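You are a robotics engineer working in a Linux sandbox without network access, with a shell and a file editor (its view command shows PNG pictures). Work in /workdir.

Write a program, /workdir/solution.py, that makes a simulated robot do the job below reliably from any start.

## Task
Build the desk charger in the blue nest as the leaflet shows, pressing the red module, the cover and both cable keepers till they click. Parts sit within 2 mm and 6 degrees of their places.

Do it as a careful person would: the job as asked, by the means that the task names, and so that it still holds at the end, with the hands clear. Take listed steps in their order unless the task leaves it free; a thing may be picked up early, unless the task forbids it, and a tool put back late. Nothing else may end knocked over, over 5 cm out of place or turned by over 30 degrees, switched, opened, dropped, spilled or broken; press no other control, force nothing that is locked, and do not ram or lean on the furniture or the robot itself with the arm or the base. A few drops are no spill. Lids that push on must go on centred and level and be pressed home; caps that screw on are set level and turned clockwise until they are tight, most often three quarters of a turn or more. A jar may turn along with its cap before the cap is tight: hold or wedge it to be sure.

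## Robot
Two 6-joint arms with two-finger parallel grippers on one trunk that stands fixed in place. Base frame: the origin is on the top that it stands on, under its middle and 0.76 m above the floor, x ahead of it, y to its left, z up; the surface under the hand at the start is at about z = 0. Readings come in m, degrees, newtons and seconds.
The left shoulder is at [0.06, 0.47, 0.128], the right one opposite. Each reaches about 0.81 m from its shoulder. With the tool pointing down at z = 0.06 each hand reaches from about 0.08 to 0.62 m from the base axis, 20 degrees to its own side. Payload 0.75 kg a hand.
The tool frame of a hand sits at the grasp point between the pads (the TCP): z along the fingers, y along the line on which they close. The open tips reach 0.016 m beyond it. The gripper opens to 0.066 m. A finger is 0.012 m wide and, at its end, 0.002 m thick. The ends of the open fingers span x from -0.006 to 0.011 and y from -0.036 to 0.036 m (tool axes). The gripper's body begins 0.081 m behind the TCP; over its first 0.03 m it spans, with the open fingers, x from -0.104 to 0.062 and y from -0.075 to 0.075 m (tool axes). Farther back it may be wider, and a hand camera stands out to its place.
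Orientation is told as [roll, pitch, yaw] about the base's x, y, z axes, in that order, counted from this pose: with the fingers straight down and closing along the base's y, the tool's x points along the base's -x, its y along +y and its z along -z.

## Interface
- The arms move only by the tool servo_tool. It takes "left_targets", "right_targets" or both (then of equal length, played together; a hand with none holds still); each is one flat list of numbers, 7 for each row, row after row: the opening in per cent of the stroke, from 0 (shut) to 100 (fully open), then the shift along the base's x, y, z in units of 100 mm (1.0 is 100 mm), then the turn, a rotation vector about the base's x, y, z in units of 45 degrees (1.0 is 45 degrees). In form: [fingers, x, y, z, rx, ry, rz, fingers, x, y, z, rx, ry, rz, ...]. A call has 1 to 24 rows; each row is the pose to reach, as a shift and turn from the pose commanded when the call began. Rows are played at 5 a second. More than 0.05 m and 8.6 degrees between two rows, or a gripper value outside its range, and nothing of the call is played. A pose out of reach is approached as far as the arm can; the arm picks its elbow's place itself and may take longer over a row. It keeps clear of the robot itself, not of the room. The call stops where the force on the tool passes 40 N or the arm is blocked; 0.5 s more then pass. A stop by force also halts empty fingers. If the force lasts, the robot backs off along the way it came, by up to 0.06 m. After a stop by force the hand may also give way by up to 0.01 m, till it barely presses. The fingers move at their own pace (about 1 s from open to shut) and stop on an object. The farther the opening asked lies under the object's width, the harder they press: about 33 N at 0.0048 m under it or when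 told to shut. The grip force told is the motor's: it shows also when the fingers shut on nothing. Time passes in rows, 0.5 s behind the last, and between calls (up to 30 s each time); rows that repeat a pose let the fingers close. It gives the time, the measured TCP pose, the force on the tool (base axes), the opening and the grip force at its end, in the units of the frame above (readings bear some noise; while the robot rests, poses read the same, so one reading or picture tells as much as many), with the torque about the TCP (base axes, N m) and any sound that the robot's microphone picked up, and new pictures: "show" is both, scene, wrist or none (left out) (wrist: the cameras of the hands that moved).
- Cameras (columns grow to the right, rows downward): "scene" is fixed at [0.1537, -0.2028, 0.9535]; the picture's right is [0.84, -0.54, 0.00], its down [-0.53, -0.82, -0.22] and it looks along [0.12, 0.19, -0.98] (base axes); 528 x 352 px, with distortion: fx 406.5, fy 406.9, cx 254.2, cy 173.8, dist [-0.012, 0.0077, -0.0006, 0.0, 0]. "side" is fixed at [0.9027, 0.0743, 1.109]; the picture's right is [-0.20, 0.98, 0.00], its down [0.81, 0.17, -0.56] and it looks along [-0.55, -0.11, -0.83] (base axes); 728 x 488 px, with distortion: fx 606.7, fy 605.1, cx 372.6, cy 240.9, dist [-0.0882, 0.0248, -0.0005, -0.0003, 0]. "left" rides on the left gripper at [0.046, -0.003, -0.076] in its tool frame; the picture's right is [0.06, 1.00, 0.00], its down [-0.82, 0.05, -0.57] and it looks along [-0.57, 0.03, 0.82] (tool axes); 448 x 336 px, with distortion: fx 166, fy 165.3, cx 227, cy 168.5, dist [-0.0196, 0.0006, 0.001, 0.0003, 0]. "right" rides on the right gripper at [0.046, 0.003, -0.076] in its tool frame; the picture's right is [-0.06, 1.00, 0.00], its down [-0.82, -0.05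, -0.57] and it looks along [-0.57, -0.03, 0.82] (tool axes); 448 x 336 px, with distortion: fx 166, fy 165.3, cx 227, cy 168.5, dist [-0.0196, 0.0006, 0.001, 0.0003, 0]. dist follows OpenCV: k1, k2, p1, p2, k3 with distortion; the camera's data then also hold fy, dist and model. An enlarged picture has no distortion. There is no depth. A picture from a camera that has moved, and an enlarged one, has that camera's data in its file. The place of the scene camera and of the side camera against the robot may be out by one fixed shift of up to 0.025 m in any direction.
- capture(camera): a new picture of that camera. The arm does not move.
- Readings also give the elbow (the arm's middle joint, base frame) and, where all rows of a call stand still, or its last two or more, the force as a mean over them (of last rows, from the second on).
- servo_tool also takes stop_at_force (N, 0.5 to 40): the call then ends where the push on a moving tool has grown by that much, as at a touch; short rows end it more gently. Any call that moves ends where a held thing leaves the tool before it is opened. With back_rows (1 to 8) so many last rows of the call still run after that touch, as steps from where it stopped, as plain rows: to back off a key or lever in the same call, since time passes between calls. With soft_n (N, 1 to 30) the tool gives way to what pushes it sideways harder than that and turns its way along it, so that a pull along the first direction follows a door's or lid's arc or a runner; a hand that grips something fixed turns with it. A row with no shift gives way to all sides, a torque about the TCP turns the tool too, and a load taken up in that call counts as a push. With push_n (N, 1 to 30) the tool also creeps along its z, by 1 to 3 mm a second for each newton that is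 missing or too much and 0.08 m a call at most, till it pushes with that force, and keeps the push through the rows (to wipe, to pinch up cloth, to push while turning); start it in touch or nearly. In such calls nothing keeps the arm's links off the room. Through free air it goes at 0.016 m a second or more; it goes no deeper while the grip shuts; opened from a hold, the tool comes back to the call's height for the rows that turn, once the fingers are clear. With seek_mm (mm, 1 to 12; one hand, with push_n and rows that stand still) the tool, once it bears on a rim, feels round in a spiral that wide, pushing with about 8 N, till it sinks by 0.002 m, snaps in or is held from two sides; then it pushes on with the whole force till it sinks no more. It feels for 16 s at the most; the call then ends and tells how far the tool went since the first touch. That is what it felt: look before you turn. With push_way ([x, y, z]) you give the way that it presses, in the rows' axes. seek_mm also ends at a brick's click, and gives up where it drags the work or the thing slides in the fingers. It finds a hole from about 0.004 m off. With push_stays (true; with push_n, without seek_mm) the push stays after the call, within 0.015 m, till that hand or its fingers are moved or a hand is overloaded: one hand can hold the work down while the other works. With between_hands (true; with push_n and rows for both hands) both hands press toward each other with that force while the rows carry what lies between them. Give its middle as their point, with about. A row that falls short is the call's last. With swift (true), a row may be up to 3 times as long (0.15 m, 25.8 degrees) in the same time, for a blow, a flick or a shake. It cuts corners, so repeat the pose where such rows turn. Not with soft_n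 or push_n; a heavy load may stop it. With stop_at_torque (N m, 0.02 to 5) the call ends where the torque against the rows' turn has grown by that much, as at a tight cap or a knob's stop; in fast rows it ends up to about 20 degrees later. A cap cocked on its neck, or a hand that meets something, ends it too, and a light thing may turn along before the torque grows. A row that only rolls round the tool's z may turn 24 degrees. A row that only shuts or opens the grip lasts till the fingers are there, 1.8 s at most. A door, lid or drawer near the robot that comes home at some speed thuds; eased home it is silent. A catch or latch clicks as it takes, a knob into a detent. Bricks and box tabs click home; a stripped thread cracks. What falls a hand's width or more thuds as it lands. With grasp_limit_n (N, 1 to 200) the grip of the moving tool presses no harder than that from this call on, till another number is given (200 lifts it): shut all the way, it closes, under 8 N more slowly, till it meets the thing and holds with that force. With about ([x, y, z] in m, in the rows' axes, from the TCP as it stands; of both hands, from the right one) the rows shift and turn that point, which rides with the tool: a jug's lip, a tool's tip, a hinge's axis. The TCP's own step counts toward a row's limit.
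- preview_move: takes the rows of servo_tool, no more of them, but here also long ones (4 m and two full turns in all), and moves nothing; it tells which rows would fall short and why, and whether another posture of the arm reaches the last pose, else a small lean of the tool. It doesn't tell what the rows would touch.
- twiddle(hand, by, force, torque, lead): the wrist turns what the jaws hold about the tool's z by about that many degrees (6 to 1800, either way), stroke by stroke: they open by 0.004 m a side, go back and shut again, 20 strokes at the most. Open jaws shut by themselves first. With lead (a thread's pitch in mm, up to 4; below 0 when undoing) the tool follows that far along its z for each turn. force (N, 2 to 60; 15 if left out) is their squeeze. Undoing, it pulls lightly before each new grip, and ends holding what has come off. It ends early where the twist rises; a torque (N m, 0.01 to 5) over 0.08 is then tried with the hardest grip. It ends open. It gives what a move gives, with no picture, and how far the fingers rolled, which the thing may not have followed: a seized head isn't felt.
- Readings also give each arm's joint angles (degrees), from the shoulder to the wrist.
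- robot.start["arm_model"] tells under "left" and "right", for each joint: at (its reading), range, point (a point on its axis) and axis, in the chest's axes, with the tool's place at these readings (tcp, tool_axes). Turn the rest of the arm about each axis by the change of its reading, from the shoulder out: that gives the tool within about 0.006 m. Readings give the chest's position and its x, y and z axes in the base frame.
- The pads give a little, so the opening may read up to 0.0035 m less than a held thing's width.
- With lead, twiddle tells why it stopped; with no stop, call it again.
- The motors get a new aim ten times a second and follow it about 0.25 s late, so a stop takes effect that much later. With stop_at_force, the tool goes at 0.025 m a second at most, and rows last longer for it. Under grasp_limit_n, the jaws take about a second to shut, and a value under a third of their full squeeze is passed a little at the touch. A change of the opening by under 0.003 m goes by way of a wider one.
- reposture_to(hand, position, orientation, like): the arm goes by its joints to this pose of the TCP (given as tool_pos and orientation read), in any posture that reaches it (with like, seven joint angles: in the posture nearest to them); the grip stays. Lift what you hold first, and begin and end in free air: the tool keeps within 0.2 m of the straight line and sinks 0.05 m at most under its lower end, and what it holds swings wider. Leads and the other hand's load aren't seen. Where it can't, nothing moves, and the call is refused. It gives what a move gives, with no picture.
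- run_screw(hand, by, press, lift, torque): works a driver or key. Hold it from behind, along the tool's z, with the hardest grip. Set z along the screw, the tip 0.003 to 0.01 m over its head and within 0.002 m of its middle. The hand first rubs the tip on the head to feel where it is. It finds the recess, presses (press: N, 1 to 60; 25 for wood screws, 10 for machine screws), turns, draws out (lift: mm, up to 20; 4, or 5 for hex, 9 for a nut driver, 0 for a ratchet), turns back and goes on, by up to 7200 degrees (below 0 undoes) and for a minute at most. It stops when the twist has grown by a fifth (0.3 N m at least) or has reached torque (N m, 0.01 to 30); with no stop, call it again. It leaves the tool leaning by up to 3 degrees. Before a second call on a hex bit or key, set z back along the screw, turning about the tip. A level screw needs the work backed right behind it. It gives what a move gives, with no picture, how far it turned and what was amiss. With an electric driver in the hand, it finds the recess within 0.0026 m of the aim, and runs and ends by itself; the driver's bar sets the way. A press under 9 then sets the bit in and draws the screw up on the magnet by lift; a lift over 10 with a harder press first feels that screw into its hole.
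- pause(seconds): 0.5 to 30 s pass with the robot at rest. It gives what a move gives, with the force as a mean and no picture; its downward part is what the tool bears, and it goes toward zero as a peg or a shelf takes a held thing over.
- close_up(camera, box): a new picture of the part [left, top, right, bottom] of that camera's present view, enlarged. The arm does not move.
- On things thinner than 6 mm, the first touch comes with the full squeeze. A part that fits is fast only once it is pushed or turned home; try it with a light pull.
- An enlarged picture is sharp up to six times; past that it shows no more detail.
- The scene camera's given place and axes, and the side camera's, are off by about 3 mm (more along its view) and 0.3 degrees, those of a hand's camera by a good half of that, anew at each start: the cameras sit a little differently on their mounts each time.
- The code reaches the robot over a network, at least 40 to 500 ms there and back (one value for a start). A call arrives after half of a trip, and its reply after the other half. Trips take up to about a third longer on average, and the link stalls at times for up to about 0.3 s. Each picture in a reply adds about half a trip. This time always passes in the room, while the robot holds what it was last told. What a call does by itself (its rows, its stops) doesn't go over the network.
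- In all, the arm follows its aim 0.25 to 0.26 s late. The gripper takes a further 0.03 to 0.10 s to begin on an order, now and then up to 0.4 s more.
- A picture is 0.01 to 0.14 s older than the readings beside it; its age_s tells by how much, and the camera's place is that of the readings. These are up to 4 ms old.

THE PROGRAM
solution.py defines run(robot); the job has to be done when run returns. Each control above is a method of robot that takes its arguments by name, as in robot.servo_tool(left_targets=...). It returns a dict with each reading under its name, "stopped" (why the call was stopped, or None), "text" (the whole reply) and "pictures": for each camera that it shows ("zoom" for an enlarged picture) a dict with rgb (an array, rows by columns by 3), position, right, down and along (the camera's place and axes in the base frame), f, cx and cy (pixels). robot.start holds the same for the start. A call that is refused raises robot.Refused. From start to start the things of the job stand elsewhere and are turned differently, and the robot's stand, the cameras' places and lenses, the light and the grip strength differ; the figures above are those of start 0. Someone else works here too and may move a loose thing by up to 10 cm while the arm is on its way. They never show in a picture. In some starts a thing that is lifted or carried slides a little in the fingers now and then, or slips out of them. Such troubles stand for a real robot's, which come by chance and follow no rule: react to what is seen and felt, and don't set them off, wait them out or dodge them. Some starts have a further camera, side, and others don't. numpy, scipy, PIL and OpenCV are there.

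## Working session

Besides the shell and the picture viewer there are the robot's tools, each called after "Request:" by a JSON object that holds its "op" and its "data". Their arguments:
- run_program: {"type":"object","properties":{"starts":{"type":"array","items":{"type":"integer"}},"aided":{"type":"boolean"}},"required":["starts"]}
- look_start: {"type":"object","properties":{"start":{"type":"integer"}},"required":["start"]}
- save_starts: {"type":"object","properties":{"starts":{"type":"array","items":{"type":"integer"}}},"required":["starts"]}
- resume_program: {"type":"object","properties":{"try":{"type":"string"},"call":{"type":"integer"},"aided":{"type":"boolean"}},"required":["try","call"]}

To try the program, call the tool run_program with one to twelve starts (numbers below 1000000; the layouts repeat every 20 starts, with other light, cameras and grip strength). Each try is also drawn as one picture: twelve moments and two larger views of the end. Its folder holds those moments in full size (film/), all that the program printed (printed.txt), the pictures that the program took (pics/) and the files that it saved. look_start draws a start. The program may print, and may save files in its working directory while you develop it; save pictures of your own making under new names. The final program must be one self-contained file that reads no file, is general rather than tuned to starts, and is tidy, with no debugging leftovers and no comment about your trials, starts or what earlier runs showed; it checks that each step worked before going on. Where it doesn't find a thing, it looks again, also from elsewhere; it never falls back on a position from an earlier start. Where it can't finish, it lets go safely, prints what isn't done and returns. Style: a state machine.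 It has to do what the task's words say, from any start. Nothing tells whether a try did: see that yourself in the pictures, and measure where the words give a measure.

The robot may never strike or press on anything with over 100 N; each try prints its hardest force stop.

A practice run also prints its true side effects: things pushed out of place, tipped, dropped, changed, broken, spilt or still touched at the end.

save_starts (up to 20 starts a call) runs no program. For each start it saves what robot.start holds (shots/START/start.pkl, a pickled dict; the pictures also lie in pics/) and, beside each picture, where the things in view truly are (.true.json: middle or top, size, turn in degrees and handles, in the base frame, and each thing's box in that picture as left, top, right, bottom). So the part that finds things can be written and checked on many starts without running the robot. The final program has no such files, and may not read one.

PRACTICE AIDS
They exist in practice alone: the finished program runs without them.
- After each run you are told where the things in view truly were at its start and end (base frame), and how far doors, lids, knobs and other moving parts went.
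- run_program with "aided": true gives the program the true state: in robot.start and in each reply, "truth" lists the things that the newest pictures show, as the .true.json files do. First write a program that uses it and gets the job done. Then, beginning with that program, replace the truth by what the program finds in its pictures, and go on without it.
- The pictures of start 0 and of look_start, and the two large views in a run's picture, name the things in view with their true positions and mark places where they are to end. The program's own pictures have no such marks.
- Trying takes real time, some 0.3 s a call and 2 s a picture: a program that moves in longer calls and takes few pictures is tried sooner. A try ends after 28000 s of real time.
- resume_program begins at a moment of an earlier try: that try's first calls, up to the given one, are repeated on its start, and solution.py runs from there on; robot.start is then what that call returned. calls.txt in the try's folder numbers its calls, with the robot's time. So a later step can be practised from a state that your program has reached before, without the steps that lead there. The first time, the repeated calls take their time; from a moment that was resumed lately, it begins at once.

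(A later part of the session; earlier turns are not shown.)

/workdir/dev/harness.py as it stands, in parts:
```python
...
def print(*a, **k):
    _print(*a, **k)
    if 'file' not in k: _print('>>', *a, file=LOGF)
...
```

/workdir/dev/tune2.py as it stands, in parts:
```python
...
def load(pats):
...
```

Request:
{"op": "run_program", "data": {"starts": [1034,1035,1036,1037,1038,1039,1040,1041,1042,1043,1044,1045]}}

```text
start 1034: the program ran to its end; ended at 956 s after 530 calls; force stops 0; side effects: none; picture: runs/036_start1034/film.png
truly, at the start (base frame, m): assembly nest middle [0.175, -0.053, 0.011], turned -106.0 degrees; lower housing middle [0.457, 0.14, 0.02], turned -90.0 degrees; main board middle [0.503, -0.095, 0.02], turned 91.0 degrees; mains inlet middle [0.223, 0.091, 0.011], turned 179.0 degrees; blue port block middle [0.322, 0.129, 0.023], turned 176.0 degrees; orange port block middle [0.283, 0.145, 0.011], turned -93.0 degrees; cooling block middle [0.507, 0.091, 0.009], turned -180.0 degrees; light guide middle [0.519, -0.029, 0.016], turned 147.0 degrees; control module middle [0.349, 0.214, 0.003], turned 160.0 degrees; top cover middle [0.457, 0.012, 0.018], turned -90.0 degrees; cable keeper middle [0.348, -0.158, 0.011], turned 180.0 degrees; cable keeper middle [0.364, 0.139, 0.02], turned -105.0 degrees; closing jig middle [0.33, 0.27, 0.021], turned -90.0 degrees; kit tray middle [0.395, 0.028, 0.006], turned -90.0 degrees; torn foam tray middle [0.446, -0.244, 0.01], turned -105.0 degrees; screwed charger board middle [0.475, 0.27, 0.02], turned -80.0 degrees
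truly, at the end (base frame, m): assembly nest middle [0.175, -0.053, 0.011], turned -106.0 degrees; lower housing middle [0.174, -0.052, 0.026], turned 74.0 degrees; main board middle [0.174, -0.053, 0.033], turned 74.0 degrees; mains inlet middle [0.161, -0.099, 0.033], turned 74.0 degrees; blue port block middle [0.175, -0.002, 0.033], turned 74.0 degrees; orange port block middle [0.2, -0.009, 0.033], turned 74.0 degrees; cooling block middle [0.174, -0.053, 0.033], turned -106.0 degrees; light guide middle [0.178, -0.026, 0.036], turned -121.0 degrees; control module middle [0.178, -0.04, 0.035], turned 73.0 degrees; top cover middle [0.174, -0.052, 0.042], turned 74.0 degrees; cable keeper middle [0.172, -0.06, 0.057], turned -105.0 degrees; cable keeper middle [0.166, -0.083, 0.057], turned 74.0 degrees; electric screwdriver middle [0.268, -0.42, 0.02], turned -33.0 degrees; usb test plug middle [0.203, 0.575, 0.004], turned -90.0 degrees; fitted charger board middle [0.267, 0.486, 0.01], turned -105.0 degrees; fitted charger board middle [0.291, 0.384, 0.01], turned -50.0 degrees
truly, parts that move: feeder side door turns from 0 (shut) to 110 (open) degrees: 0 at the start, 0 to 0 on the way, 0 at the end; direction switch slides from 0 (shut) to 12 (open) mm: 0 at the start, 0 to 0 on the way, 0 at the end
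light guide: something is in the way of the fingers
The charger is built.

start 1035: the program ran to its end; ended at 1333 s after 591 calls; force stops 0; side effects: none; picture: runs/036_start1035/film.png
truly, at the start (base frame, m): assembly nest middle [0.187, -0.093, 0.011], turned -118.0 degrees; lower housing middle [0.457, 0.09, 0.02], turned -90.0 degrees; main board middle [0.343, -0.123, 0.023], turned 83.0 degrees; mains inlet middle [0.273, 0.039, 0.011], turned -101.0 degrees; blue port block middle [0.516, 0.035, 0.011], turned 178.0 degrees; orange port block middle [0.467, -0.143, 0.022], turned -38.0 degrees; cooling block middle [0.179, 0.087, 0.005], turned 63.0 degrees; light guide middle [0.51, 0.215, 0.016], turned 82.0 degrees; control module middle [0.417, 0.229, 0.003], turned 147.0 degrees; top cover middle [0.457, -0.038, 0.018], turned -90.0 degrees; cable keeper middle [0.389, 0.17, 0.007], turned 68.0 degrees; cable keeper middle [0.252, 0.149, 0.008], turned 117.0 degrees; torn foam tray middle [0.446, -0.294, 0.01], turned -105.0 degrees; feeder side door middle [0.445, -0.459, 0.271], turned to 0.0 degrees (shut 0.0, open 110.0); closing jig middle [0.33, 0.22, 0.021], turned -90.0 degrees; kit tray middle [0.395, -0.022, 0.006], turned -90.0 degrees
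truly, at the end (base frame, m): assembly nest middle [0.187, -0.093, 0.011], turned -118.0 degrees; lower housing middle [0.187, -0.093, 0.026], turned 62.0 degrees; main board middle [0.187, -0.093, 0.033], turned 62.0 degrees; mains inlet middle [0.163, -0.136, 0.033], turned 61.0 degrees; blue port block middle [0.199, -0.044, 0.033], turned 61.0 degrees; orange port block middle [0.221, -0.056, 0.033], turned 61.0 degrees; cooling block middle [0.186, -0.094, 0.033], turned -119.0 degrees; light guide middle [0.196, -0.068, 0.036], turned 33.0 degrees; control module middle [0.193, -0.081, 0.035], turned -118.0 degrees; top cover middle [0.187, -0.093, 0.042], turned 61.0 degrees; cable keeper middle [0.183, -0.1, 0.057], turned 61.0 degrees; cable keeper middle [0.171, -0.121, 0.057], turned 61.0 degrees; usb test plug middle [0.203, 0.525, 0.004], turned -90.0 degrees; electric screwdriver middle [0.268, -0.47, 0.02], turned -33.0 degrees; fitted charger board middle [0.267, 0.436, 0.01], turned -105.0 degrees; charger middle [0.278, 0.433, 0.01], turned -105.0 degrees
truly, parts that move: feeder side door turns from 0 (shut) to 110 (open) degrees: 0 at the start, 0 to 0 on the way, 0 at the end
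lower housing: the left hand was stopped on its way
The charger is built.

start 1036: the program ran to its end; ended at 1062 s after 500 calls; force stops 0; side effects: none; picture: runs/036_start1036/film.png
truly, at the start (base frame, m): assembly nest middle [0.175, -0.026, 0.011], turned -96.0 degrees; lower housing middle [0.457, 0.09, 0.02], turned -90.0 degrees; main board middle [0.288, 0.006, 0.021], turned 47.0 degrees; mains inlet middle [0.342, -0.112, 0.023], turned 54.0 degrees; blue port block middle [0.277, -0.173, 0.011], turned 3.0 degrees; orange port block middle [0.397, -0.007, 0.023], turned 93.0 degrees; cooling block middle [0.206, -0.148, 0.005], turned -71.0 degrees; light guide middle [0.215, 0.097, 0.016], turned -84.0 degrees; control module middle [0.256, 0.119, 0.003], turned 5.0 degrees; top cover middle [0.457, -0.038, 0.018], turned -90.0 degrees; cable keeper middle [0.26, -0.257, 0.008], turned -27.0 degrees; cable keeper middle [0.299, 0.144, 0.02], turned 101.0 degrees; feeder side door middle [0.445, -0.459, 0.271], turned to 0.0 degrees (shut 0.0, open 110.0); torn foam tray middle [0.446, -0.294, 0.01], turned -105.0 degrees; kit tray middle [0.395, -0.022, 0.006], turned -90.0 degrees; closing jig middle [0.33, 0.22, 0.021], turned -90.0 degrees
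truly, at the end (base frame, m): assembly nest middle [0.175, -0.026, 0.011], turned -96.0 degrees; lower housing middle [0.175, -0.027, 0.026], turned 84.0 degrees; main board middle [0.175, -0.027, 0.033], turned 84.0 degrees; mains inlet middle [0.17, -0.075, 0.033], turned 84.0 degrees; blue port block middle [0.167, 0.023, 0.033], turned 84.0 degrees; orange port block middle [0.193, 0.02, 0.033], turned 84.0 degrees; cooling block middle [0.175, -0.028, 0.033], turned -96.0 degrees; light guide middle [0.174, 0.0, 0.036], turned 81.0 degrees; control module middle [0.177, -0.014, 0.035], turned -96.0 degrees; top cover middle [0.175, -0.027, 0.042], turned 85.0 degrees; cable keeper middle [0.174, -0.035, 0.057], turned 85.0 degrees; cable keeper middle [0.172, -0.059, 0.057], turned -95.0 degrees; electric screwdriver middle [0.268, -0.47, 0.02], turned -33.0 degrees; fitted charger board middle [0.267, 0.436, 0.01], turned -105.0 degrees
truly, parts that move: feeder side door turns from 0 (shut) to 110 (open) degrees: 0 at the start, 0 to 0 on the way, 0 at the end
The charger is built.

start 1037: the program ran to its end; ended at 971 s after 488 calls; force stops 0; side effects: none; picture: runs/036_start1037/film.png
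truly, at the start (base frame, m): assembly nest middle [0.17, -0.055, 0.011], turned -96.0 degrees; lower housing middle [0.457, 0.04, 0.02], turned -90.0 degrees; main board middle [0.47, -0.22, 0.023], turned 169.0 degrees; mains inlet middle [0.283, -0.262, 0.011], turned 14.0 degrees; blue port block middle [0.332, 0.095, 0.023], turned -100.0 degrees; orange port block middle [0.216, -0.194, 0.011], turned -109.0 degrees; cooling block middle [0.264, -0.14, 0.005], turned 79.0 degrees; light guide middle [0.392, 0.12, 0.016], turned -27.0 degrees; control module middle [0.26, 0.024, 0.003], turned 50.0 degrees; top cover middle [0.457, -0.088, 0.018], turned -90.0 degrees; cable keeper middle [0.261, -0.206, 0.008], turned 54.0 degrees; cable keeper middle [0.377, -0.077, 0.02], turned 51.0 degrees; feeder side door middle [0.445, -0.509, 0.271], turned to 0.0 degrees (shut 0.0, open 110.0); charger shell middle [0.473, 0.49, 0.014], turned -85.0 degrees; charger shell middle [0.473, 0.435, 0.014], turned -91.0 degrees; charger tester middle [0.295, 0.6, 0.05], turned -90.0 degrees
truly, at the end (base frame, m): assembly nest middle [0.17, -0.055, 0.011], turned -96.0 degrees; lower housing middle [0.17, -0.054, 0.026], turned 84.0 degrees; main board middle [0.17, -0.054, 0.033], turned 84.0 degrees; mains inlet middle [0.165, -0.103, 0.033], turned 84.0 degrees; blue port block middle [0.162, -0.005, 0.033], turned 84.0 degrees; orange port block middle [0.188, -0.007, 0.033], turned 84.0 degrees; cooling block middle [0.17, -0.055, 0.033], turned -96.0 degrees; light guide middle [0.169, -0.027, 0.036], turned -34.0 degrees; control module middle [0.172, -0.041, 0.035], turned -96.0 degrees; top cover middle [0.17, -0.054, 0.042], turned 84.0 degrees; cable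 keeper middle [0.169, -0.062, 0.057], turned -96.0 degrees; cable keeper middle [0.166, -0.086, 0.057], turned 84.0 degrees; usb test plug middle [0.203, 0.475, 0.004], turned -90.0 degrees; fitted charger board middle [0.267, 0.386, 0.01], turned -105.0 degrees; tester power button middle [0.244, 0.525, 0.027], slid to -0.0 (shut 0.0, open 0.003); charger middle [0.278, 0.383, 0.01], turned -105.0 degrees
truly, parts that move: feeder side door turns from 0 (shut) to 110 (open) degrees: 0 at the start, 0 to 0 on the way, 0 at the end; tester power button slides from 0 (shut) to 3 (open) mm: -0 at the start, -0 to -0 on the way, -0 at the end
The charger is built.

start 1038: the program ran to its end; ended at 1354 s after 680 calls; force stops 0; side effects: none; picture: runs/036_start1038/film.png
truly, at the start (base frame, m): assembly nest middle [0.18, 0.058, 0.011], turned -158.0 degrees; lower housing middle [0.457, 0.19, 0.02], turned -90.0 degrees; main board middle [0.455, -0.05, 0.022], turned -90.0 degrees; mains inlet middle [0.33, -0.009, 0.023], turned 152.0 degrees; blue port block middle [0.389, 0.273, 0.009], turned 22.0 degrees; orange port block middle [0.285, -0.119, 0.009], turned -33.0 degrees; cooling block middle [0.517, 0.014, 0.005], turned 29.0 degrees; light guide middle [0.38, 0.126, 0.026], turned -92.0 degrees; control module middle [0.242, -0.059, 0.003], turned -71.0 degrees; top cover middle [0.457, 0.062, 0.018], turned -90.0 degrees; cable keeper middle [0.191, 0.199, 0.008], turned -45.0 degrees; cable keeper middle [0.287, -0.168, 0.008], turned -11.0 degrees; torn foam tray middle [0.446, -0.194, 0.01], turned -105.0 degrees; kit tray middle [0.395, 0.078, 0.006], turned -90.0 degrees; closing jig middle [0.33, 0.32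, 0.021], turned -90.0 degrees; feeder side door middle [0.445, -0.359, 0.271], turned to 0.0 degrees (shut 0.0, open 110.0)
truly, at the end (base frame, m): assembly nest middle [0.18, 0.058, 0.011], turned -158.0 degrees; lower housing middle [0.18, 0.058, 0.026], turned 22.0 degrees; main board middle [0.179, 0.058, 0.033], turned 21.0 degrees; mains inlet middle [0.135, 0.04, 0.033], turned 22.0 degrees; blue port block middle [0.22, 0.088, 0.033], turned 22.0 degrees; orange port block middle [0.23, 0.064, 0.033], turned 22.0 degrees; cooling block middle [0.178, 0.058, 0.033], turned -159.0 degrees; light guide middle [0.203, 0.071, 0.036], turned 4.0 degrees; control module middle [0.191, 0.063, 0.035], turned -158.0 degrees; top cover middle [0.18, 0.058, 0.042], turned 22.0 degrees; cable keeper middle [0.172, 0.055, 0.057], turned 22.0 degrees; cable keeper middle [0.15, 0.046, 0.057], turned 22.0 degrees; electric screwdriver middle [0.268, -0.37, 0.02], turned -33.0 degrees
truly, parts that move: feeder side door turns from 0 (shut) to 110 (open) degrees: 0 at the start, 0 to 0 on the way, 0 at the end; air valve turns from 0 (shut) to 90 (open) degrees: 90 at the start, 90 to 90 on the way, 90 at the end
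red module: it is no longer where it was seen
The charger is built.

start 1039: the program ran to its end; ended at 928 s after 508 calls; force stops 0; side effects: none; picture: runs/036_start1039/film.png
truly, at the start (base frame, m): assembly nest middle [0.202, 0.098, 0.011], turned -111.0 degrees; lower housing middle [0.457, 0.09, 0.02], turned -90.0 degrees; main board middle [0.455, -0.15, 0.022], turned -90.0 degrees; mains inlet middle [0.4, 0.134, 0.023], turned 158.0 degrees; blue port block middle [0.241, -0.1, 0.011], turned -3.0 degrees; orange port block middle [0.366, -0.005, 0.023], turned -149.0 degrees; cooling block middle [0.182, -0.075, 0.005], turned -165.0 degrees; light guide middle [0.513, -0.055, 0.016], turned 82.0 degrees; control module middle [0.233, -0.162, 0.003], turned -17.0 degrees; top cover middle [0.457, -0.038, 0.018], turned -90.0 degrees; cable keeper middle [0.326, -0.13, 0.02], turned -15.0 degrees; cable keeper middle [0.517, 0.041, 0.008], turned 77.0 degrees; kit tray middle [0.395, -0.022, 0.006], turned -90.0 degrees; closing jig middle [0.33, 0.22, 0.021], turned -90.0 degrees; fitted charger board middle [0.291, 0.334, 0.01], turned -50.0 degrees; charger middle [0.3, 0.342, 0.01], turned -50.0 degrees
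truly, at the end (base frame, m): assembly nest middle [0.202, 0.097, 0.011], turned -111.0 degrees; lower housing middle [0.202, 0.097, 0.026], turned -111.0 degrees; main board middle [0.202, 0.097, 0.033], turned -111.0 degrees; mains inlet middle [0.22, 0.143, 0.033], turned -111.0 degrees; blue port block middle [0.197, 0.047, 0.033], turned -111.0 degrees; orange port block middle [0.172, 0.057, 0.033], turned -111.0 degrees; cooling block middle [0.202, 0.098, 0.033], turned 69.0 degrees; light guide middle [0.196, 0.07, 0.036], turned 159.0 degrees; control module middle [0.197, 0.085, 0.035], turned 69.0 degrees; top cover middle [0.202, 0.097, 0.042], turned -111.0 degrees; cable keeper middle [0.214, 0.127, 0.057], turned 69.0 degrees; cable keeper middle [0.205, 0.105, 0.057], turned -111.0 degrees; usb test plug middle [0.203, 0.525, 0.004], turned -90.0 degrees; fitted charger board middle [0.267, 0.436, 0.01], turned -105.0 degrees; charger middle [0.278, 0.433, 0.01], turned -105.0 degrees; electric screwdriver middle [0.268, -0.47, 0.02], turned -33.0 degrees
truly, parts that move: feeder side door turns from 0 (shut) to 110 (open) degrees: 0 at the start, 0 to 0 on the way, 0 at the end
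main board: something is in the way of the fingers
The charger is built.

start 1040: the program ran to its end; ended at 1324 s after 619 calls; force stops 0; side effects: none; picture: runs/036_start1040/film.png
truly, at the start (base frame, m): assembly nest middle [0.19, -0.075, 0.011], turned -76.0 degrees; lower housing middle [0.46, 0.158, 0.021], turned 179.0 degrees; main board middle [0.517, -0.119, 0.018], turned -81.0 degrees; mains inlet middle [0.254, 0.15, 0.011], turned 110.0 degrees; blue port block middle [0.517, -0.065, 0.009], turned 6.0 degrees; orange port block middle [0.362, 0.066, 0.023], turned 162.0 degrees; cooling block middle [0.379, -0.142, 0.021], turned -90.0 degrees; light guide middle [0.277, 0.058, 0.016], turned 4.0 degrees; control module middle [0.202, 0.063, 0.003], turned -66.0 degrees; top cover middle [0.277, -0.224, 0.013], turned 178.0 degrees; cable keeper middle [0.445, -0.027, 0.02], turned -50.0 degrees; cable keeper middle [0.348, -0.014, 0.02], turned 127.0 degrees; feeder side door middle [0.445, -0.459, 0.271], turned to 0.0 degrees (shut 0.0, open 110.0); kit tray middle [0.395, -0.022, 0.006], turned -90.0 degrees; torn foam tray middle [0.446, -0.294, 0.01], turned -105.0 degrees; closing jig middle [0.33, 0.22, 0.021], turned -90.0 degrees
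truly, at the end (base frame, m): assembly nest middle [0.19, -0.074, 0.011], turned -76.0 degrees; lower housing middle [0.19, -0.075, 0.026], turned -76.0 degrees; main board middle [0.19, -0.075, 0.033], turned -75.0 degrees; mains inlet middle [0.177, -0.028, 0.033], turned -75.0 degrees; blue port block middle [0.215, -0.119, 0.033], turned -75.0 degrees; orange port block middle [0.19, -0.126, 0.033], turned -75.0 degrees; cooling block middle [0.19, -0.074, 0.033], turned 105.0 degrees; light guide middle [0.201, -0.1, 0.036], turned -91.0 degrees; control module middle [0.193, -0.088, 0.035], turned 105.0 degrees; top cover middle [0.19, -0.075, 0.042], turned -75.0 degrees; cable keeper middle [0.182, -0.044, 0.056], turned 105.0 degrees; cable keeper middle [0.188, -0.068, 0.056], turned 105.0 degrees; usb test plug middle [0.203, 0.525, 0.004], turned -90.0 degrees; fitted charger board middle [0.267, 0.436, 0.01], turned -105.0 degrees; charger middle [0.278, 0.433, 0.01], turned -105.0 degrees; fitted charger board middle [0.291, 0.334, 0.01], turned -50.0 degrees
truly, parts that move: feeder side door turns from 0 (shut) to 110 (open) degrees: 0 at the start, 0 to 0 on the way, 0 at the end; direction switch slides from 0 (shut) to 12 (open) mm: 0 at the start, 0 to 0 on the way, 0 at the end; tester power button slides from 0 (shut) to 3 (open) mm: -0 at the start, -0 to -0 on the way, -0 at the end
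lower housing: its place is not where it was
lower housing: its place is not where it was
In place, but not heard to click: second cable keeper

start 1041: the program ran to its end; ended at 1602 s after 845 calls; force stops 0; side effects: none; picture: runs/036_start1041/film.png
truly, at the start (base frame, m): assembly nest middle [0.226, -0.028, 0.011], turned -85.0 degrees; lower housing middle [0.457, 0.09, 0.02], turned -90.0 degrees; main board middle [0.455, -0.15, 0.022], turned -90.0 degrees; mains inlet middle [0.515, 0.114, 0.011], turned -129.0 degrees; blue port block middle [0.507, -0.143, 0.011], turned 176.0 degrees; orange port block middle [0.206, -0.152, 0.011], turned -100.0 degrees; cooling block middle [0.275, -0.185, 0.005], turned -129.0 degrees; light guide middle [0.19, 0.098, 0.016], turned -177.0 degrees; control module middle [0.261, 0.133, 0.003], turned 7.0 degrees; top cover middle [0.457, -0.038, 0.018], turned -90.0 degrees; cable keeper middle [0.327, 0.021, 0.02], turned 179.0 degrees; cable keeper middle [0.369, -0.129, 0.02], turned -87.0 degrees; closing jig middle [0.33, 0.22, 0.021], turned -90.0 degrees; torn foam tray middle [0.446, -0.294, 0.01], turned -105.0 degrees; kit tray middle [0.395, -0.022, 0.006], turned -90.0 degrees; screwed charger board middle [0.475, 0.22, 0.02], turned -80.0 degrees
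truly, at the end (base frame, m): assembly nest middle [0.161, -0.043, 0.011], turned -82.0 degrees; lower housing middle [0.161, -0.043, 0.026], turned -82.0 degrees; main board middle [0.161, -0.043, 0.033], turned -82.0 degrees; mains inlet middle [0.154, 0.006, 0.033], turned -83.0 degrees; blue port block middle [0.18, -0.089, 0.033], turned -82.0 degrees; orange port block middle [0.154, -0.093, 0.033], turned -82.0 degrees; cooling block middle [0.161, -0.042, 0.033], turned 98.0 degrees; light guide middle [0.168, -0.069, 0.036], turned -5.0 degrees; control module middle [0.162, -0.056, 0.035], turned 98.0 degrees; top cover middle [0.161, -0.043, 0.042], turned -83.0 degrees; cable keeper middle [0.156, -0.011, 0.057], turned 97.0 degrees; cable keeper middle [0.16, -0.035, 0.057], turned 98.0 degrees; usb test plug middle [0.203, 0.525, 0.004], turned -90.0 degrees; charger middle [0.278, 0.433, 0.01], turned -105.0 degrees; electric screwdriver middle [0.268, -0.47, 0.02], turned -33.0 degrees; tester power button middle [0.244, 0.575, 0.027], slid to -0.0 (shut 0.0, open 0.003)
truly, parts that move: feeder side door turns from 0 (shut) to 110 (open) degrees: 0 at the start, 0 to 0 on the way, 0 at the end; tester power button slides from 0 (shut) to 3 (open) mm: -0 at the start, -0 to -0 on the way, -0 at the end
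top cover: it is nowhere to be seen
top cover: it is nowhere to be seen
The charger is built.

start 1042: the program ran to its end; ended at 836 s after 465 calls; force stops 0; side effects: none; picture: runs/036_start1042/film.png
truly, at the start (base frame, m): assembly nest middle [0.19, -0.014, 0.011], turned -95.0 degrees; lower housing middle [0.42, 0.107, 0.022], turned -104.0 degrees; main board middle [0.426, -0.16, 0.023], turned -38.0 degrees; mains inlet middle [0.247, 0.112, 0.011], turned -165.0 degrees; blue port block middle [0.316, 0.051, 0.023], turned -9.0 degrees; orange port block middle [0.334, -0.099, 0.023], turned -91.0 degrees; cooling block middle [0.297, -0.211, 0.005], turned -98.0 degrees; light guide middle [0.209, 0.125, 0.016], turned -65.0 degrees; control module middle [0.325, 0.098, 0.018], turned -90.0 degrees; top cover middle [0.457, -0.038, 0.018], turned -90.0 degrees; cable keeper middle [0.494, 0.103, 0.02], turned 88.0 degrees; cable keeper middle [0.395, -0.014, 0.02], turned 84.0 degrees; closing jig middle [0.33, 0.22, 0.021], turned -90.0 degrees; kit tray middle [0.395, -0.022, 0.006], turned -90.0 degrees; screwed charger board middle [0.475, 0.22, 0.02], turned -80.0 degrees; torn foam tray middle [0.446, -0.294, 0.01], turned -105.0 degrees
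truly, at the end (base frame, m): assembly nest middle [0.19, -0.014, 0.011], turned -96.0 degrees; lower housing middle [0.19, -0.014, 0.026], turned 84.0 degrees; main board middle [0.19, -0.014, 0.033], turned 84.0 degrees; mains inlet middle [0.186, -0.062, 0.033], turned 85.0 degrees; blue port block middle [0.181, 0.036, 0.033], turned 85.0 degrees; orange port block middle [0.207, 0.033, 0.033], turned 85.0 degrees; cooling block middle [0.19, -0.014, 0.033], turned -96.0 degrees; light guide middle [0.188, 0.014, 0.036], turned -79.0 degrees; control module middle [0.191, -0.001, 0.035], turned 83.0 degrees; top cover middle [0.19, -0.014, 0.042], turned 85.0 degrees; cable keeper middle [0.189, -0.022, 0.057], turned 85.0 degrees; cable keeper middle [0.187, -0.046, 0.057], turned 85.0 degrees; usb test plug middle [0.203, 0.525, 0.004], turned -90.0 degrees; electric screwdriver middle [0.268, -0.47, 0.02], turned -33.0 degrees; fitted charger board middle [0.267, 0.436, 0.01], turned -105.0 degrees; charger middle [0.278, 0.433, 0.01], turned -105.0 degrees
truly, parts that move: feeder side door turns from 0 (shut) to 110 (open) degrees: 0 at the start, 0 to 0 on the way, 0 at the end
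The charger is built.

start 1043: the program ran to its end; ended at 1027 s after 546 calls; force stops 0; side effects: none; picture: runs/036_start1043/film.png
truly, at the start (base frame, m): assembly nest middle [0.17, -0.093, 0.011], turned 160.0 degrees; lower housing middle [0.457, -0.01, 0.02], turned -90.0 degrees; main board middle [0.455, -0.25, 0.022], turned -90.0 degrees; mains inlet middle [0.437, 0.086, 0.011], turned -178.0 degrees; blue port block middle [0.384, -0.232, 0.023], turned 130.0 degrees; orange port block middle [0.371, -0.272, 0.023], turned 117.0 degrees; cooling block middle [0.521, 0.049, 0.005], turned -2.0 degrees; light guide middle [0.22, -0.257, 0.016], turned -73.0 degrees; control module middle [0.325, -0.002, 0.018], turned -90.0 degrees; top cover middle [0.457, -0.138, 0.018], turned -90.0 degrees; cable keeper middle [0.512, -0.251, 0.007], turned 164.0 degrees; cable keeper middle [0.262, -0.271, 0.008], turned -48.0 degrees; closing jig middle [0.33, 0.12, 0.021], turned -90.0 degrees; kit tray middle [0.395, -0.122, 0.006], turned -90.0 degrees; screwed charger board middle [0.475, 0.12, 0.02], turned -80.0 degrees; fitted charger board middle [0.291, 0.234, 0.01], turned -50.0 degrees
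truly, at the end (base frame, m): assembly nest middle [0.17, -0.093, 0.011], turned 160.0 degrees; lower housing middle [0.17, -0.094, 0.026], turned -20.0 degrees; main board middle [0.17, -0.094, 0.033], turned -20.0 degrees; mains inlet middle [0.125, -0.077, 0.033], turned -20.0 degrees; blue port block middle [0.221, -0.099, 0.033], turned -20.0 degrees; orange port block middle [0.212, -0.123, 0.033], turned -20.0 degrees; cooling block middle [0.169, -0.094, 0.033], turned 160.0 degrees; light guide middle [0.197, -0.099, 0.036], turned 176.0 degrees; control module middle [0.183, -0.098, 0.035], turned -20.0 degrees; top cover middle [0.17, -0.094, 0.042], turned -20.0 degrees; cable keeper middle [0.163, -0.091, 0.057], turned 160.0 degrees; cable keeper middle [0.14, -0.083, 0.057], turned -20.0 degrees; usb test plug middle [0.203, 0.425, 0.004], turned -90.0 degrees; tester power button middle [0.244, 0.475, 0.027], slid to -0.0 (shut 0.0, open 0.003); test button middle [0.244, 0.522, 0.027], slid to -0.0 (shut 0.0, open 0.003); fitted charger board middle [0.267, 0.336, 0.01], turned -105.0 degrees
truly, parts that move: feeder side door turns from 0 (shut) to 110 (open) degrees: 0 at the start, 0 to 0 on the way, 0 at the end; tester power button slides from 0 (shut) to 3 (open) mm: -0 at the start, -0 to -0 on the way, -0 at the end; test button slides from 0 (shut) to 3 (open) mm: -0 at the start, -0 to -0 on the way, -0 at the end
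The charger is built.

start 1044: the program ran to its end; ended at 907 s after 491 calls; force stops 0; side effects: none; picture: runs/036_start1044/film.png
truly, at the start (base frame, m): assembly nest middle [0.184, -0.033, 0.011], turned -160.0 degrees; lower housing middle [0.457, 0.09, 0.02], turned -90.0 degrees; main board middle [0.47, -0.164, 0.023], turned -178.0 degrees; mains inlet middle [0.346, 0.147, 0.023], turned -65.0 degrees; blue port block middle [0.376, -0.173, 0.023], turned -24.0 degrees; orange port block middle [0.315, -0.219, 0.009], turned 99.0 degrees; cooling block middle [0.388, -0.055, 0.017], turned -63.0 degrees; light guide middle [0.278, 0.137, 0.016], turned 123.0 degrees; control module middle [0.225, 0.091, 0.003], turned -155.0 degrees; top cover middle [0.457, -0.038, 0.018], turned -90.0 degrees; cable keeper middle [0.232, -0.148, 0.008], turned -111.0 degrees; cable keeper middle [0.413, 0.203, 0.008], turned 65.0 degrees; closing jig middle [0.33, 0.22, 0.021], turned -90.0 degrees; kit tray middle [0.395, -0.022, 0.006], turned -90.0 degrees; screwed charger board middle [0.475, 0.22, 0.02], turned -80.0 degrees; torn foam tray middle [0.446, -0.294, 0.01], turned -105.0 degrees
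truly, at the end (base frame, m): assembly nest middle [0.184, -0.033, 0.011], turned -160.0 degrees; lower housing middle [0.185, -0.033, 0.026], turned 20.0 degrees; main board middle [0.185, -0.033, 0.033], turned 20.0 degrees; mains inlet middle [0.139, -0.05, 0.033], turned 20.0 degrees; blue port block middle [0.226, -0.004, 0.033], turned 20.0 degrees; orange port block middle [0.235, -0.028, 0.033], turned 20.0 degrees; cooling block middle [0.184, -0.033, 0.033], turned -160.0 degrees; light guide middle [0.209, -0.02, 0.036], turned 7.0 degrees; control module middle [0.197, -0.028, 0.035], turned -160.0 degrees; top cover middle [0.185, -0.033, 0.042], turned 20.0 degrees; cable keeper middle [0.155, -0.044, 0.057], turned 20.0 degrees; cable keeper middle [0.177, -0.036, 0.057], turned 20.0 degrees; usb test plug middle [0.203, 0.525, 0.004], turned -90.0 degrees; electric screwdriver middle [0.268, -0.47, 0.02], turned -33.0 degrees; fitted charger board middle [0.267, 0.436, 0.01], turned -105.0 degrees; charger middle [0.278, 0.433, 0.01], turned -105.0 degrees
truly, parts that move: feeder side door turns from 0 (shut) to 110 (open) degrees: 0 at the start, 0 to 0 on the way, 0 at the end
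The charger is built.

start 1045: the program ran to its end; ended at 970 s after 537 calls; force stops 0; side effects: none; picture: runs/036_start1045/film.png
truly, at the start (base frame, m): assembly nest middle [0.188, -0.107, 0.011], turned -112.0 degrees; lower housing middle [0.446, -0.02, 0.022], turned -16.0 degrees; main board middle [0.455, -0.25, 0.022], turned -90.0 degrees; mains inlet middle [0.414, 0.086, 0.011], turned -151.0 degrees; blue port block middle [0.262, -0.266, 0.011], turned 136.0 degrees; orange port block middle [0.521, -0.161, 0.011], turned 145.0 degrees; cooling block middle [0.385, -0.157, 0.017], turned -18.0 degrees; light guide middle [0.22, 0.042, 0.016], turned -46.0 degrees; control module middle [0.27, -0.08, 0.003], turned -12.0 degrees; top cover middle [0.457, -0.138, 0.018], turned -90.0 degrees; cable keeper middle [0.534, 0.102, 0.008], turned 161.0 degrees; cable keeper middle [0.266, -0.375, 0.008], turned 106.0 degrees; closing jig middle [0.33, 0.12, 0.021], turned -90.0 degrees; screwed charger board middle [0.475, 0.12, 0.02], turned -80.0 degrees; torn foam tray middle [0.446, -0.394, 0.01], turned -105.0 degrees; kit tray middle [0.395, -0.122, 0.006], turned -90.0 degrees
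truly, at the end (base frame, m): assembly nest middle [0.188, -0.107, 0.011], turned -112.0 degrees; lower housing middle [0.188, -0.107, 0.026], turned 68.0 degrees; main board middle [0.187, -0.107, 0.033], turned 68.0 degrees; mains inlet middle [0.169, -0.152, 0.033], turned 68.0 degrees; blue port block middle [0.194, -0.057, 0.033], turned 67.0 degrees; orange port block middle [0.218, -0.067, 0.033], turned 68.0 degrees; cooling block middle [0.187, -0.108, 0.033], turned -112.0 degrees; light guide middle [0.194, -0.081, 0.036], turned -66.0 degrees; control module middle [0.192, -0.095, 0.035], turned -112.0 degrees; top cover middle [0.188, -0.107, 0.042], turned 68.0 degrees; cable keeper middle [0.185, -0.114, 0.057], turned 68.0 degrees; cable keeper middle [0.176, -0.137, 0.057], turned -112.0 degrees; usb test plug middle [0.203, 0.425, 0.004], turned -90.0 degrees; tester power button middle [0.244, 0.475, 0.027], slid to -0.0 (shut 0.0, open 0.003); test button middle [0.244, 0.522, 0.027], slid to -0.0 (shut 0.0, open 0.003); fitted charger board middle [0.267, 0.336, 0.01], turned -105.0 degrees
truly, parts that move: feeder side door turns from 0 (shut) to 110 (open) degrees: 0 at the start, 0 to 0 on the way, 0 at the end; tester power button slides from 0 (shut) to 3 (open) mm: -0 at the start, -0 to -0 on the way, -0 at the end; test button slides from 0 (shut) to 3 (open) mm: -0 at the start, -0 to -0 on the way, -0 at the end
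The charger is built.
```

```bash
cd /workdir; cp solution.py bak/final_036.py; ls runs/036_start1040; head -5 runs/036_start1040/calls.txt; tail -75 runs/036_start1040/calls.txt | tr '\n' ';' | cut -c1-2500; echo; ls runs/036_start1040/pics | grep png | tail -30 | tr '\n' ' '; cat dev/mont.py
```

```text
calls.txt
film
film.png
pics
printed.txt
solution.py
1 0.9 s reposture_to
2 5.8 s servo_tool
3 7.6 s servo_tool
4 8.7 s reposture_to
5 13.5 s servo_tool
545 1181.6 s close_up;546 1184.0 s servo_tool;547 1186.5 s servo_tool;548 1187.9 s servo_tool;549 1189.4 s servo_tool;550 1190.8 s servo_tool;551 1192.7 s servo_tool;552 1194.8 s servo_tool;553 1196.6 s servo_tool;554 1197.0 s close_up;555 1199.6 s servo_tool;556 1199.9 s close_up;557 1202.5 s servo_tool;558 1203.0 s close_up;559 1204.9 s servo_tool;560 1206.3 s servo_tool;561 1209.0 s servo_tool;562 1210.7 s servo_tool;563 1212.2 s servo_tool;564 1213.9 s servo_tool;565 1216.2 s servo_tool;566 1218.1 s servo_tool;567 1220.0 s servo_tool;568 1220.4 s close_up;569 1224.7 s servo_tool;570 1225.0 s close_up;571 1228.1 s servo_tool;572 1228.5 s close_up;573 1234.2 s servo_tool;574 1235.7 s servo_tool;575 1236.1 s close_up;576 1239.8 s servo_tool;577 1240.2 s close_up;578 1242.3 s servo_tool;579 1244.8 s servo_tool;580 1246.3 s servo_tool;581 1248.2 s servo_tool;582 1250.3 s servo_tool;583 1252.1 s servo_tool;584 1252.5 s close_up;585 1257.7 s servo_tool;586 1259.5 s servo_tool;587 1259.8 s close_up;588 1262.4 s servo_tool;589 1262.8 s close_up;590 1264.9 s servo_tool;591 1266.4 s servo_tool;592 1269.4 s servo_tool;593 1271.1 s servo_tool;594 1272.6 s servo_tool;595 1274.5 s servo_tool;596 1276.7 s servo_tool;597 1278.5 s servo_tool;598 1280.1 s servo_tool;599 1280.4 s close_up;600 1285.8 s servo_tool;601 1287.5 s servo_tool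;602 1287.8 s close_up;603 1292.7 s servo_tool;604 1294.6 s servo_tool;605 1296.4 s servo_tool;606 1298.2 s servo_tool;607 1300.1 s servo_tool;608 1301.9 s servo_tool;609 1303.8 s servo_tool;610 1305.7 s servo_tool;611 1307.9 s servo_tool;612 1309.8 s servo_tool;613 1311.5 s servo_tool;614 1311.9 s close_up;615 1316.2 s servo_tool;616 1316.6 s close_up;617 1318.7 s servo_tool;618 1319.0 s close_up;619 1324.1 s servo_tool;

553_zoom.png 555_zoom.png 557_zoom.png 559_zoom.png 567_zoom.png 569_zoom.png 571_zoom.png 573_zoom.png 576_zoom.png 588_zoom.png 590_zoom.png 593_zoom.png 595_zoom.png 597_zoom.png 606_zoom.png 608_zoom.png 610_zoom.png 620_zoom.png 622_zoom.png 624_zoom.png 628_zoom.png 630_zoom.png 637_zoom.png 640_zoom.png 642_zoom.png 652_zoom.png 655_zoom.png 668_zoom.png 670_zoom.png 672_zoom.png #!/usr/bin/env python3
import sys
from PIL import Image, ImageDraw
# usage: mont.py out cols scale files...
out,cols,sc=sys.argv[1],int(sys.argv[2]),float(sys.argv[3]); fs=sys.argv[4:]
ims=[Image.open(f).convert('RGB') for f in fs]
w=int(max(i.width for i in ims)*sc);h=int(max(i.height for i in ims)*sc)
W=Image.new('RGB',(w*cols,h*((len(ims)+cols-1)//cols)))
for k,i in enumerate(ims):
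    i=i.resize((int(i.width*sc),int(i.height*sc)),Image.LANCZOS) if sc!=1 else i
    ImageDraw.Draw(i).text((2,2),fs[k].split('/')[-1][:-4],fill=(255,255,0))
    W.paste(i,((k%cols)*w,(k//cols)*h))
W.save(out)
```

View /workdir/runs/036_start1040/film.png

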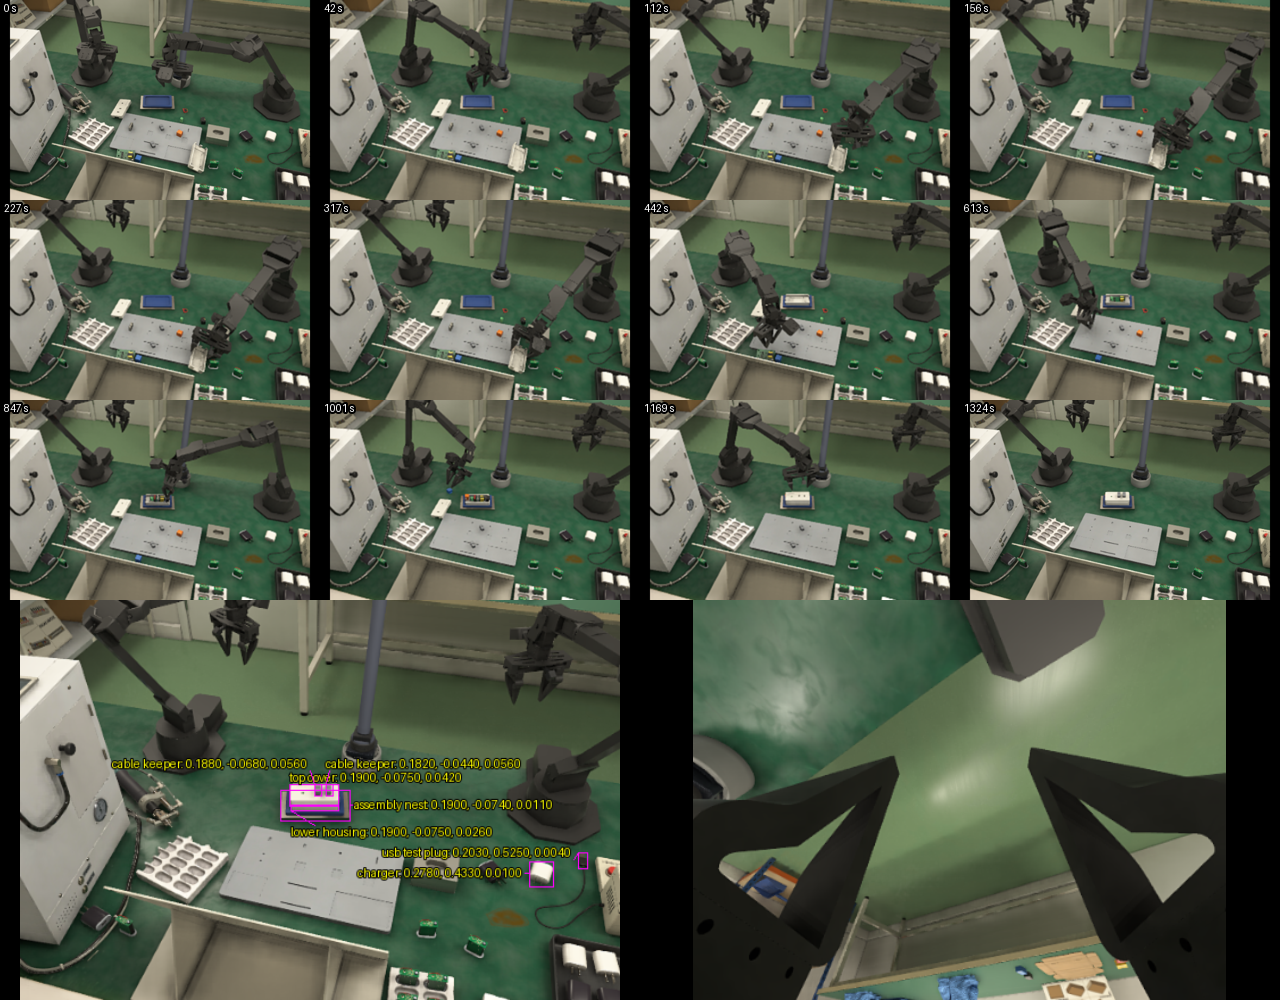

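View /workdir/runs/036_start1041/film.png

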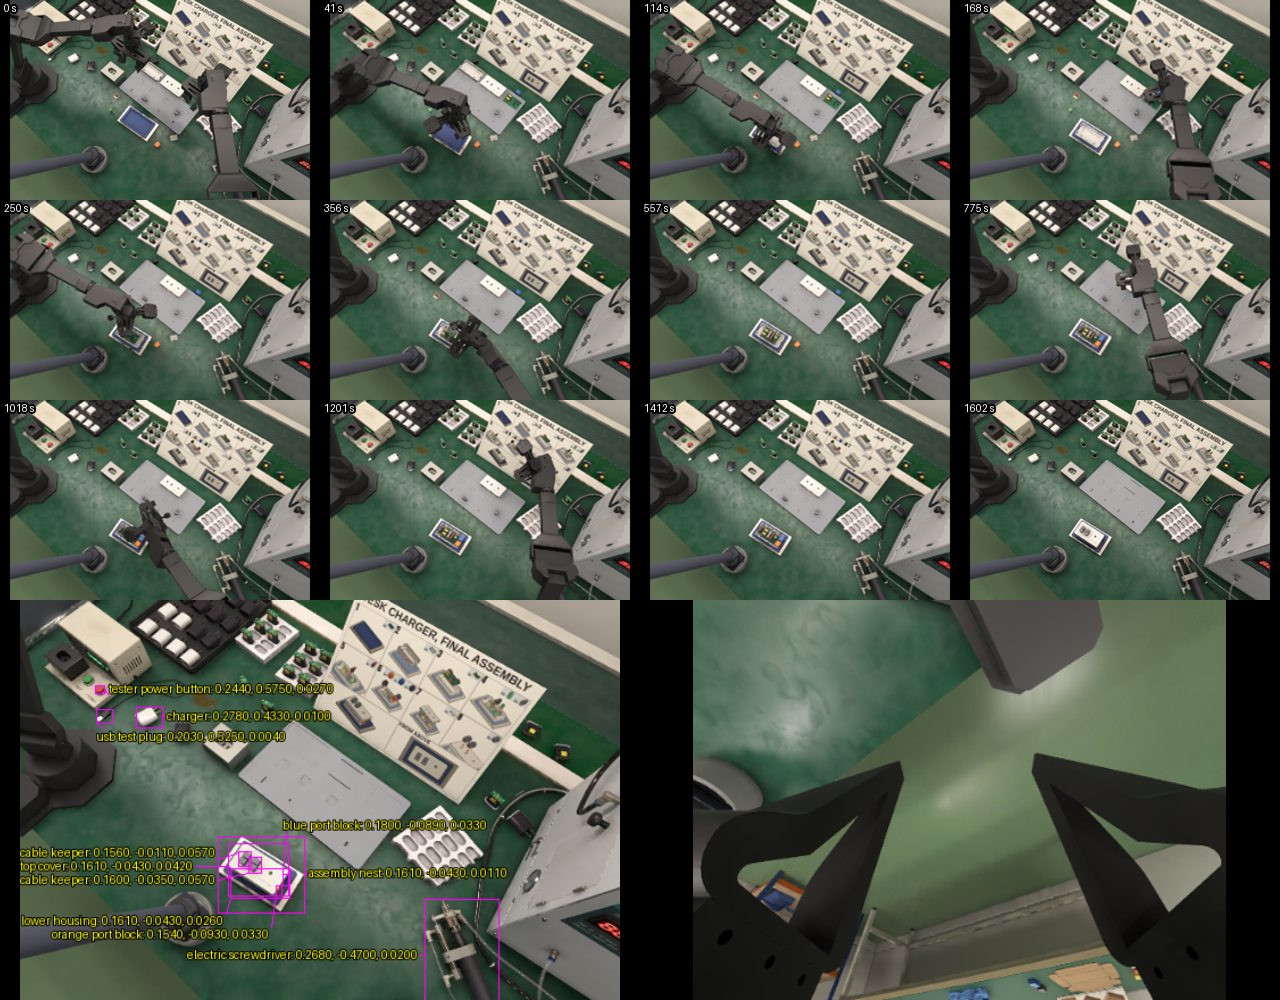

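```bash
cd /workdir && cat > dev/lsp.py <<'E'
import sys,glob,json,os,numpy as np
run=sys.argv[1]; lo,hi=map(int,sys.argv[2:4]); out=[]
for f in sorted(glob.glob('/workdir/runs/%s/pics/*_zoom.json'%run),key=lambda f:int(os.path.basename(f).split('_')[0])):
    n=int(os.path.basename(f).split('_')[0]); e=json.load(open(f)); p=np.array(e['position'])*1000
    if lo<=n<=hi and p[2]<700:
        R=np.c_[e['right'],e['down'],e['along']]; r=R@[(224-e['cx'])/e['f'],(168-e['cy'])/e['f'],1]; q=p+r*(20-p[2])/r[2]
        out.append('%d:(%.0f,%.0f|%.0f)'%(n,q[0],q[1],p[2]))
print(' '.join(out))
E
python dev/lsp.py 036_start1040 0 190; echo; python dev/lsp.py 036_start1041 380 900; cat runs/036_start1040/pics/672_zoom.json
```

```text
21:(175,-83|262) 22:(205,-13|262) 24:(195,-94|166) 27:(203,-76|160) 31:(184,-81|164) 34:(384,-60|266) 41:(195,-76|251) 42:(270,-83|251) 44:(178,-69|164) 47:(195,-70|163) 50:(191,-83|178) 52:(370,-25|271) 55:(465,155|184) 57:(462,161|167) 60:(448,153|130) 69:(428,140|136) 73:(203,-126|170) 74:(203,-127|170) 75:(203,-127|170) 80:(432,145|129) 102:(193,-81|260) 107:(457,158|184) 109:(456,152|181) 113:(449,158|130) 123:(418,138|131) 127:(208,-140|167) 128:(208,-140|167) 129:(208,-140|167) 133:(420,143|124) 154:(196,-84|261) 159:(457,158|182) 162:(457,152|181) 164:(458,157|119) 174:(502,146|125) 177:(136,223|109) 186:(156,226|177) 189:(140,233|172)

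381:(142,-98|168) 384:(144,-97|147) 393:(147,-96|129) 399:(146,-95|159) 401:(154,-86|159) 403:(503,-144|141) 406:(506,-138|136) 408:(509,-141|137) 417:(508,-153|137) 420:(192,-87|174) 422:(189,-87|151) 431:(186,-87|133) 437:(184,-85|162) 439:(186,-97|159) 441:(166,-48|166) 443:(459,-40|191) 446:(453,-41|182) 448:(455,-42|180) 466:(454,-37|186) 468:(459,-39|186) 471:(455,-42|180) 488:(425,-163|200) 490:(430,-176|201) 492:(168,-75|190) 495:(172,-75|192) 498:(151,-10|190) 500:(154,-4|188) 510:(466,-142|185) 512:(464,-145|189) 514:(480,-209|268) 516:(584,-182|176) 520:(583,-172|168) 522:(477,-23|269) 524:(584,-15|177) 528:(586,-23|166) 533:(478,164|260) 535:(583,90|174) 539:(582,77|156) 543:(347,-205|274) 545:(325,-144|189) 547:(326,-147|184) 549:(356,-26|270) 551:(328,-89|206) 554:(347,-89|201) 559:(353,162|268) 561:(326,99|186) 563:(332,99|181) 567:(218,-205|272) 569:(321,-112|183) 571:(322,-115|186) 573:(226,-24|269) 575:(321,-35|193) 578:(328,-31|174) 582:(225,161|265) 584:(321,101|178) 586:(330,101|179) 602:(160,-40|253) 604:(163,-37|171) 606:(455,-8|190) 608:(459,-14|191) 612:(455,-43|178) 629:(454,-10|191) 631:(459,-14|187) 634:(456,-43|177) 651:(456,7|190) 653:(461,3|190) 657:(455,-42|181) 659:(166,-74|205) 661:(170,-76|189) 664:(151,-9|190) 666:(154,-5|190) 676:(587,-55|180) 679:(585,-48|153) 681:(477,-202|269) 683:(584,-92|177) 687:(585,-100|169) 689:(481,-28|270) 691:(588,-131|180) 694:(582,-124|160) 699:(477,164|255) 701:(395,100|180) 703:(402,102|184) 707:(346,-205|275) 709:(434,-163|203) 712:(441,-177|202) 714:(348,-22|268) 719:(452,73|181) 721:(457,79|189) 723:(364,165|267) 725:(365,127|206) 727:(375,109|195) 731:(218,-205|273) 733:(320,-173|188) 735:(319,-177|186) 737:(226,-24|272) 740:(322,-2|188) 743:(325,0|186) 747:(225,161|267) 749:(260,84|182) 751:(267,85|182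) 767:(158,-44|253) 769:(159,-40|176) 771:(454,8|189) 773:(461,3|191) 776:(454,-42|181) 794:(454,-11|190) 796:(456,-42|179) 799:(458,-38|178) 801:(457,-38|149) 810:(461,-45|153) 812:(162,-52|178) 814:(173,-52|176) 816:(137,-66|178) 819:(162,-48|153) 829:(175,-40|207) 833:(153,-34|201) 835:(366,-128|149) 837:(367,-133|148) 839:(369,-132|145) 848:(350,-131|151) 851:(181,-31|185) 853:(177,-32|158) 863:(173,-21|187) 865:(172,-54|185) 867:(329,21|152) 869:(326,27|136) 872:(325,17|147) 882:(310,16|148) 885:(154,10|185) 887:(153,6|158) 896:(155,8|185) 898:(137,-21|185) 900:(156,-47|166)
{"position": [0.2162, -0.1462, 0.1604], "right": [-0.9616, -0.2725, 0.0331], "down": [-0.1682, 0.6805, 0.7133], "along": [-0.2168, 0.6802, -0.7002], "f": 323.0, "cx": 219.0, "cy": 287.2, "age_s": 0.098}
```

```bash
cd /workdir && P=runs/036_start1040/pics; Q=runs/036_start1041/pics; python dev/mont.py /tmp/a.png 4 0.75 $P/073_zoom.png $P/127_zoom.png $P/069_zoom.png $P/102_zoom.png $Q/443_zoom.png $Q/446_zoom.png $Q/448_zoom.png $Q/466_zoom.png $Q/468_zoom.png $Q/471_zoom.png $Q/794_zoom.png $Q/799_zoom.png; python dev/lsp.py 036_start1040 186 260
```

```text
186:(156,226|177) 189:(140,233|172) 191:(139,224|132) 198:(152,226|137) 201:(195,-101|166) 203:(208,-100|166) 205:(178,-96|169) 208:(186,-75|122) 215:(186,-75|116) 221:(185,-76|177) 224:(186,-82|190) 229:(511,-130|161) 231:(519,-117|171) 235:(520,-124|141) 246:(512,-130|137) 249:(201,-84|162) 251:(200,-85|141) 257:(199,-83|130)
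```

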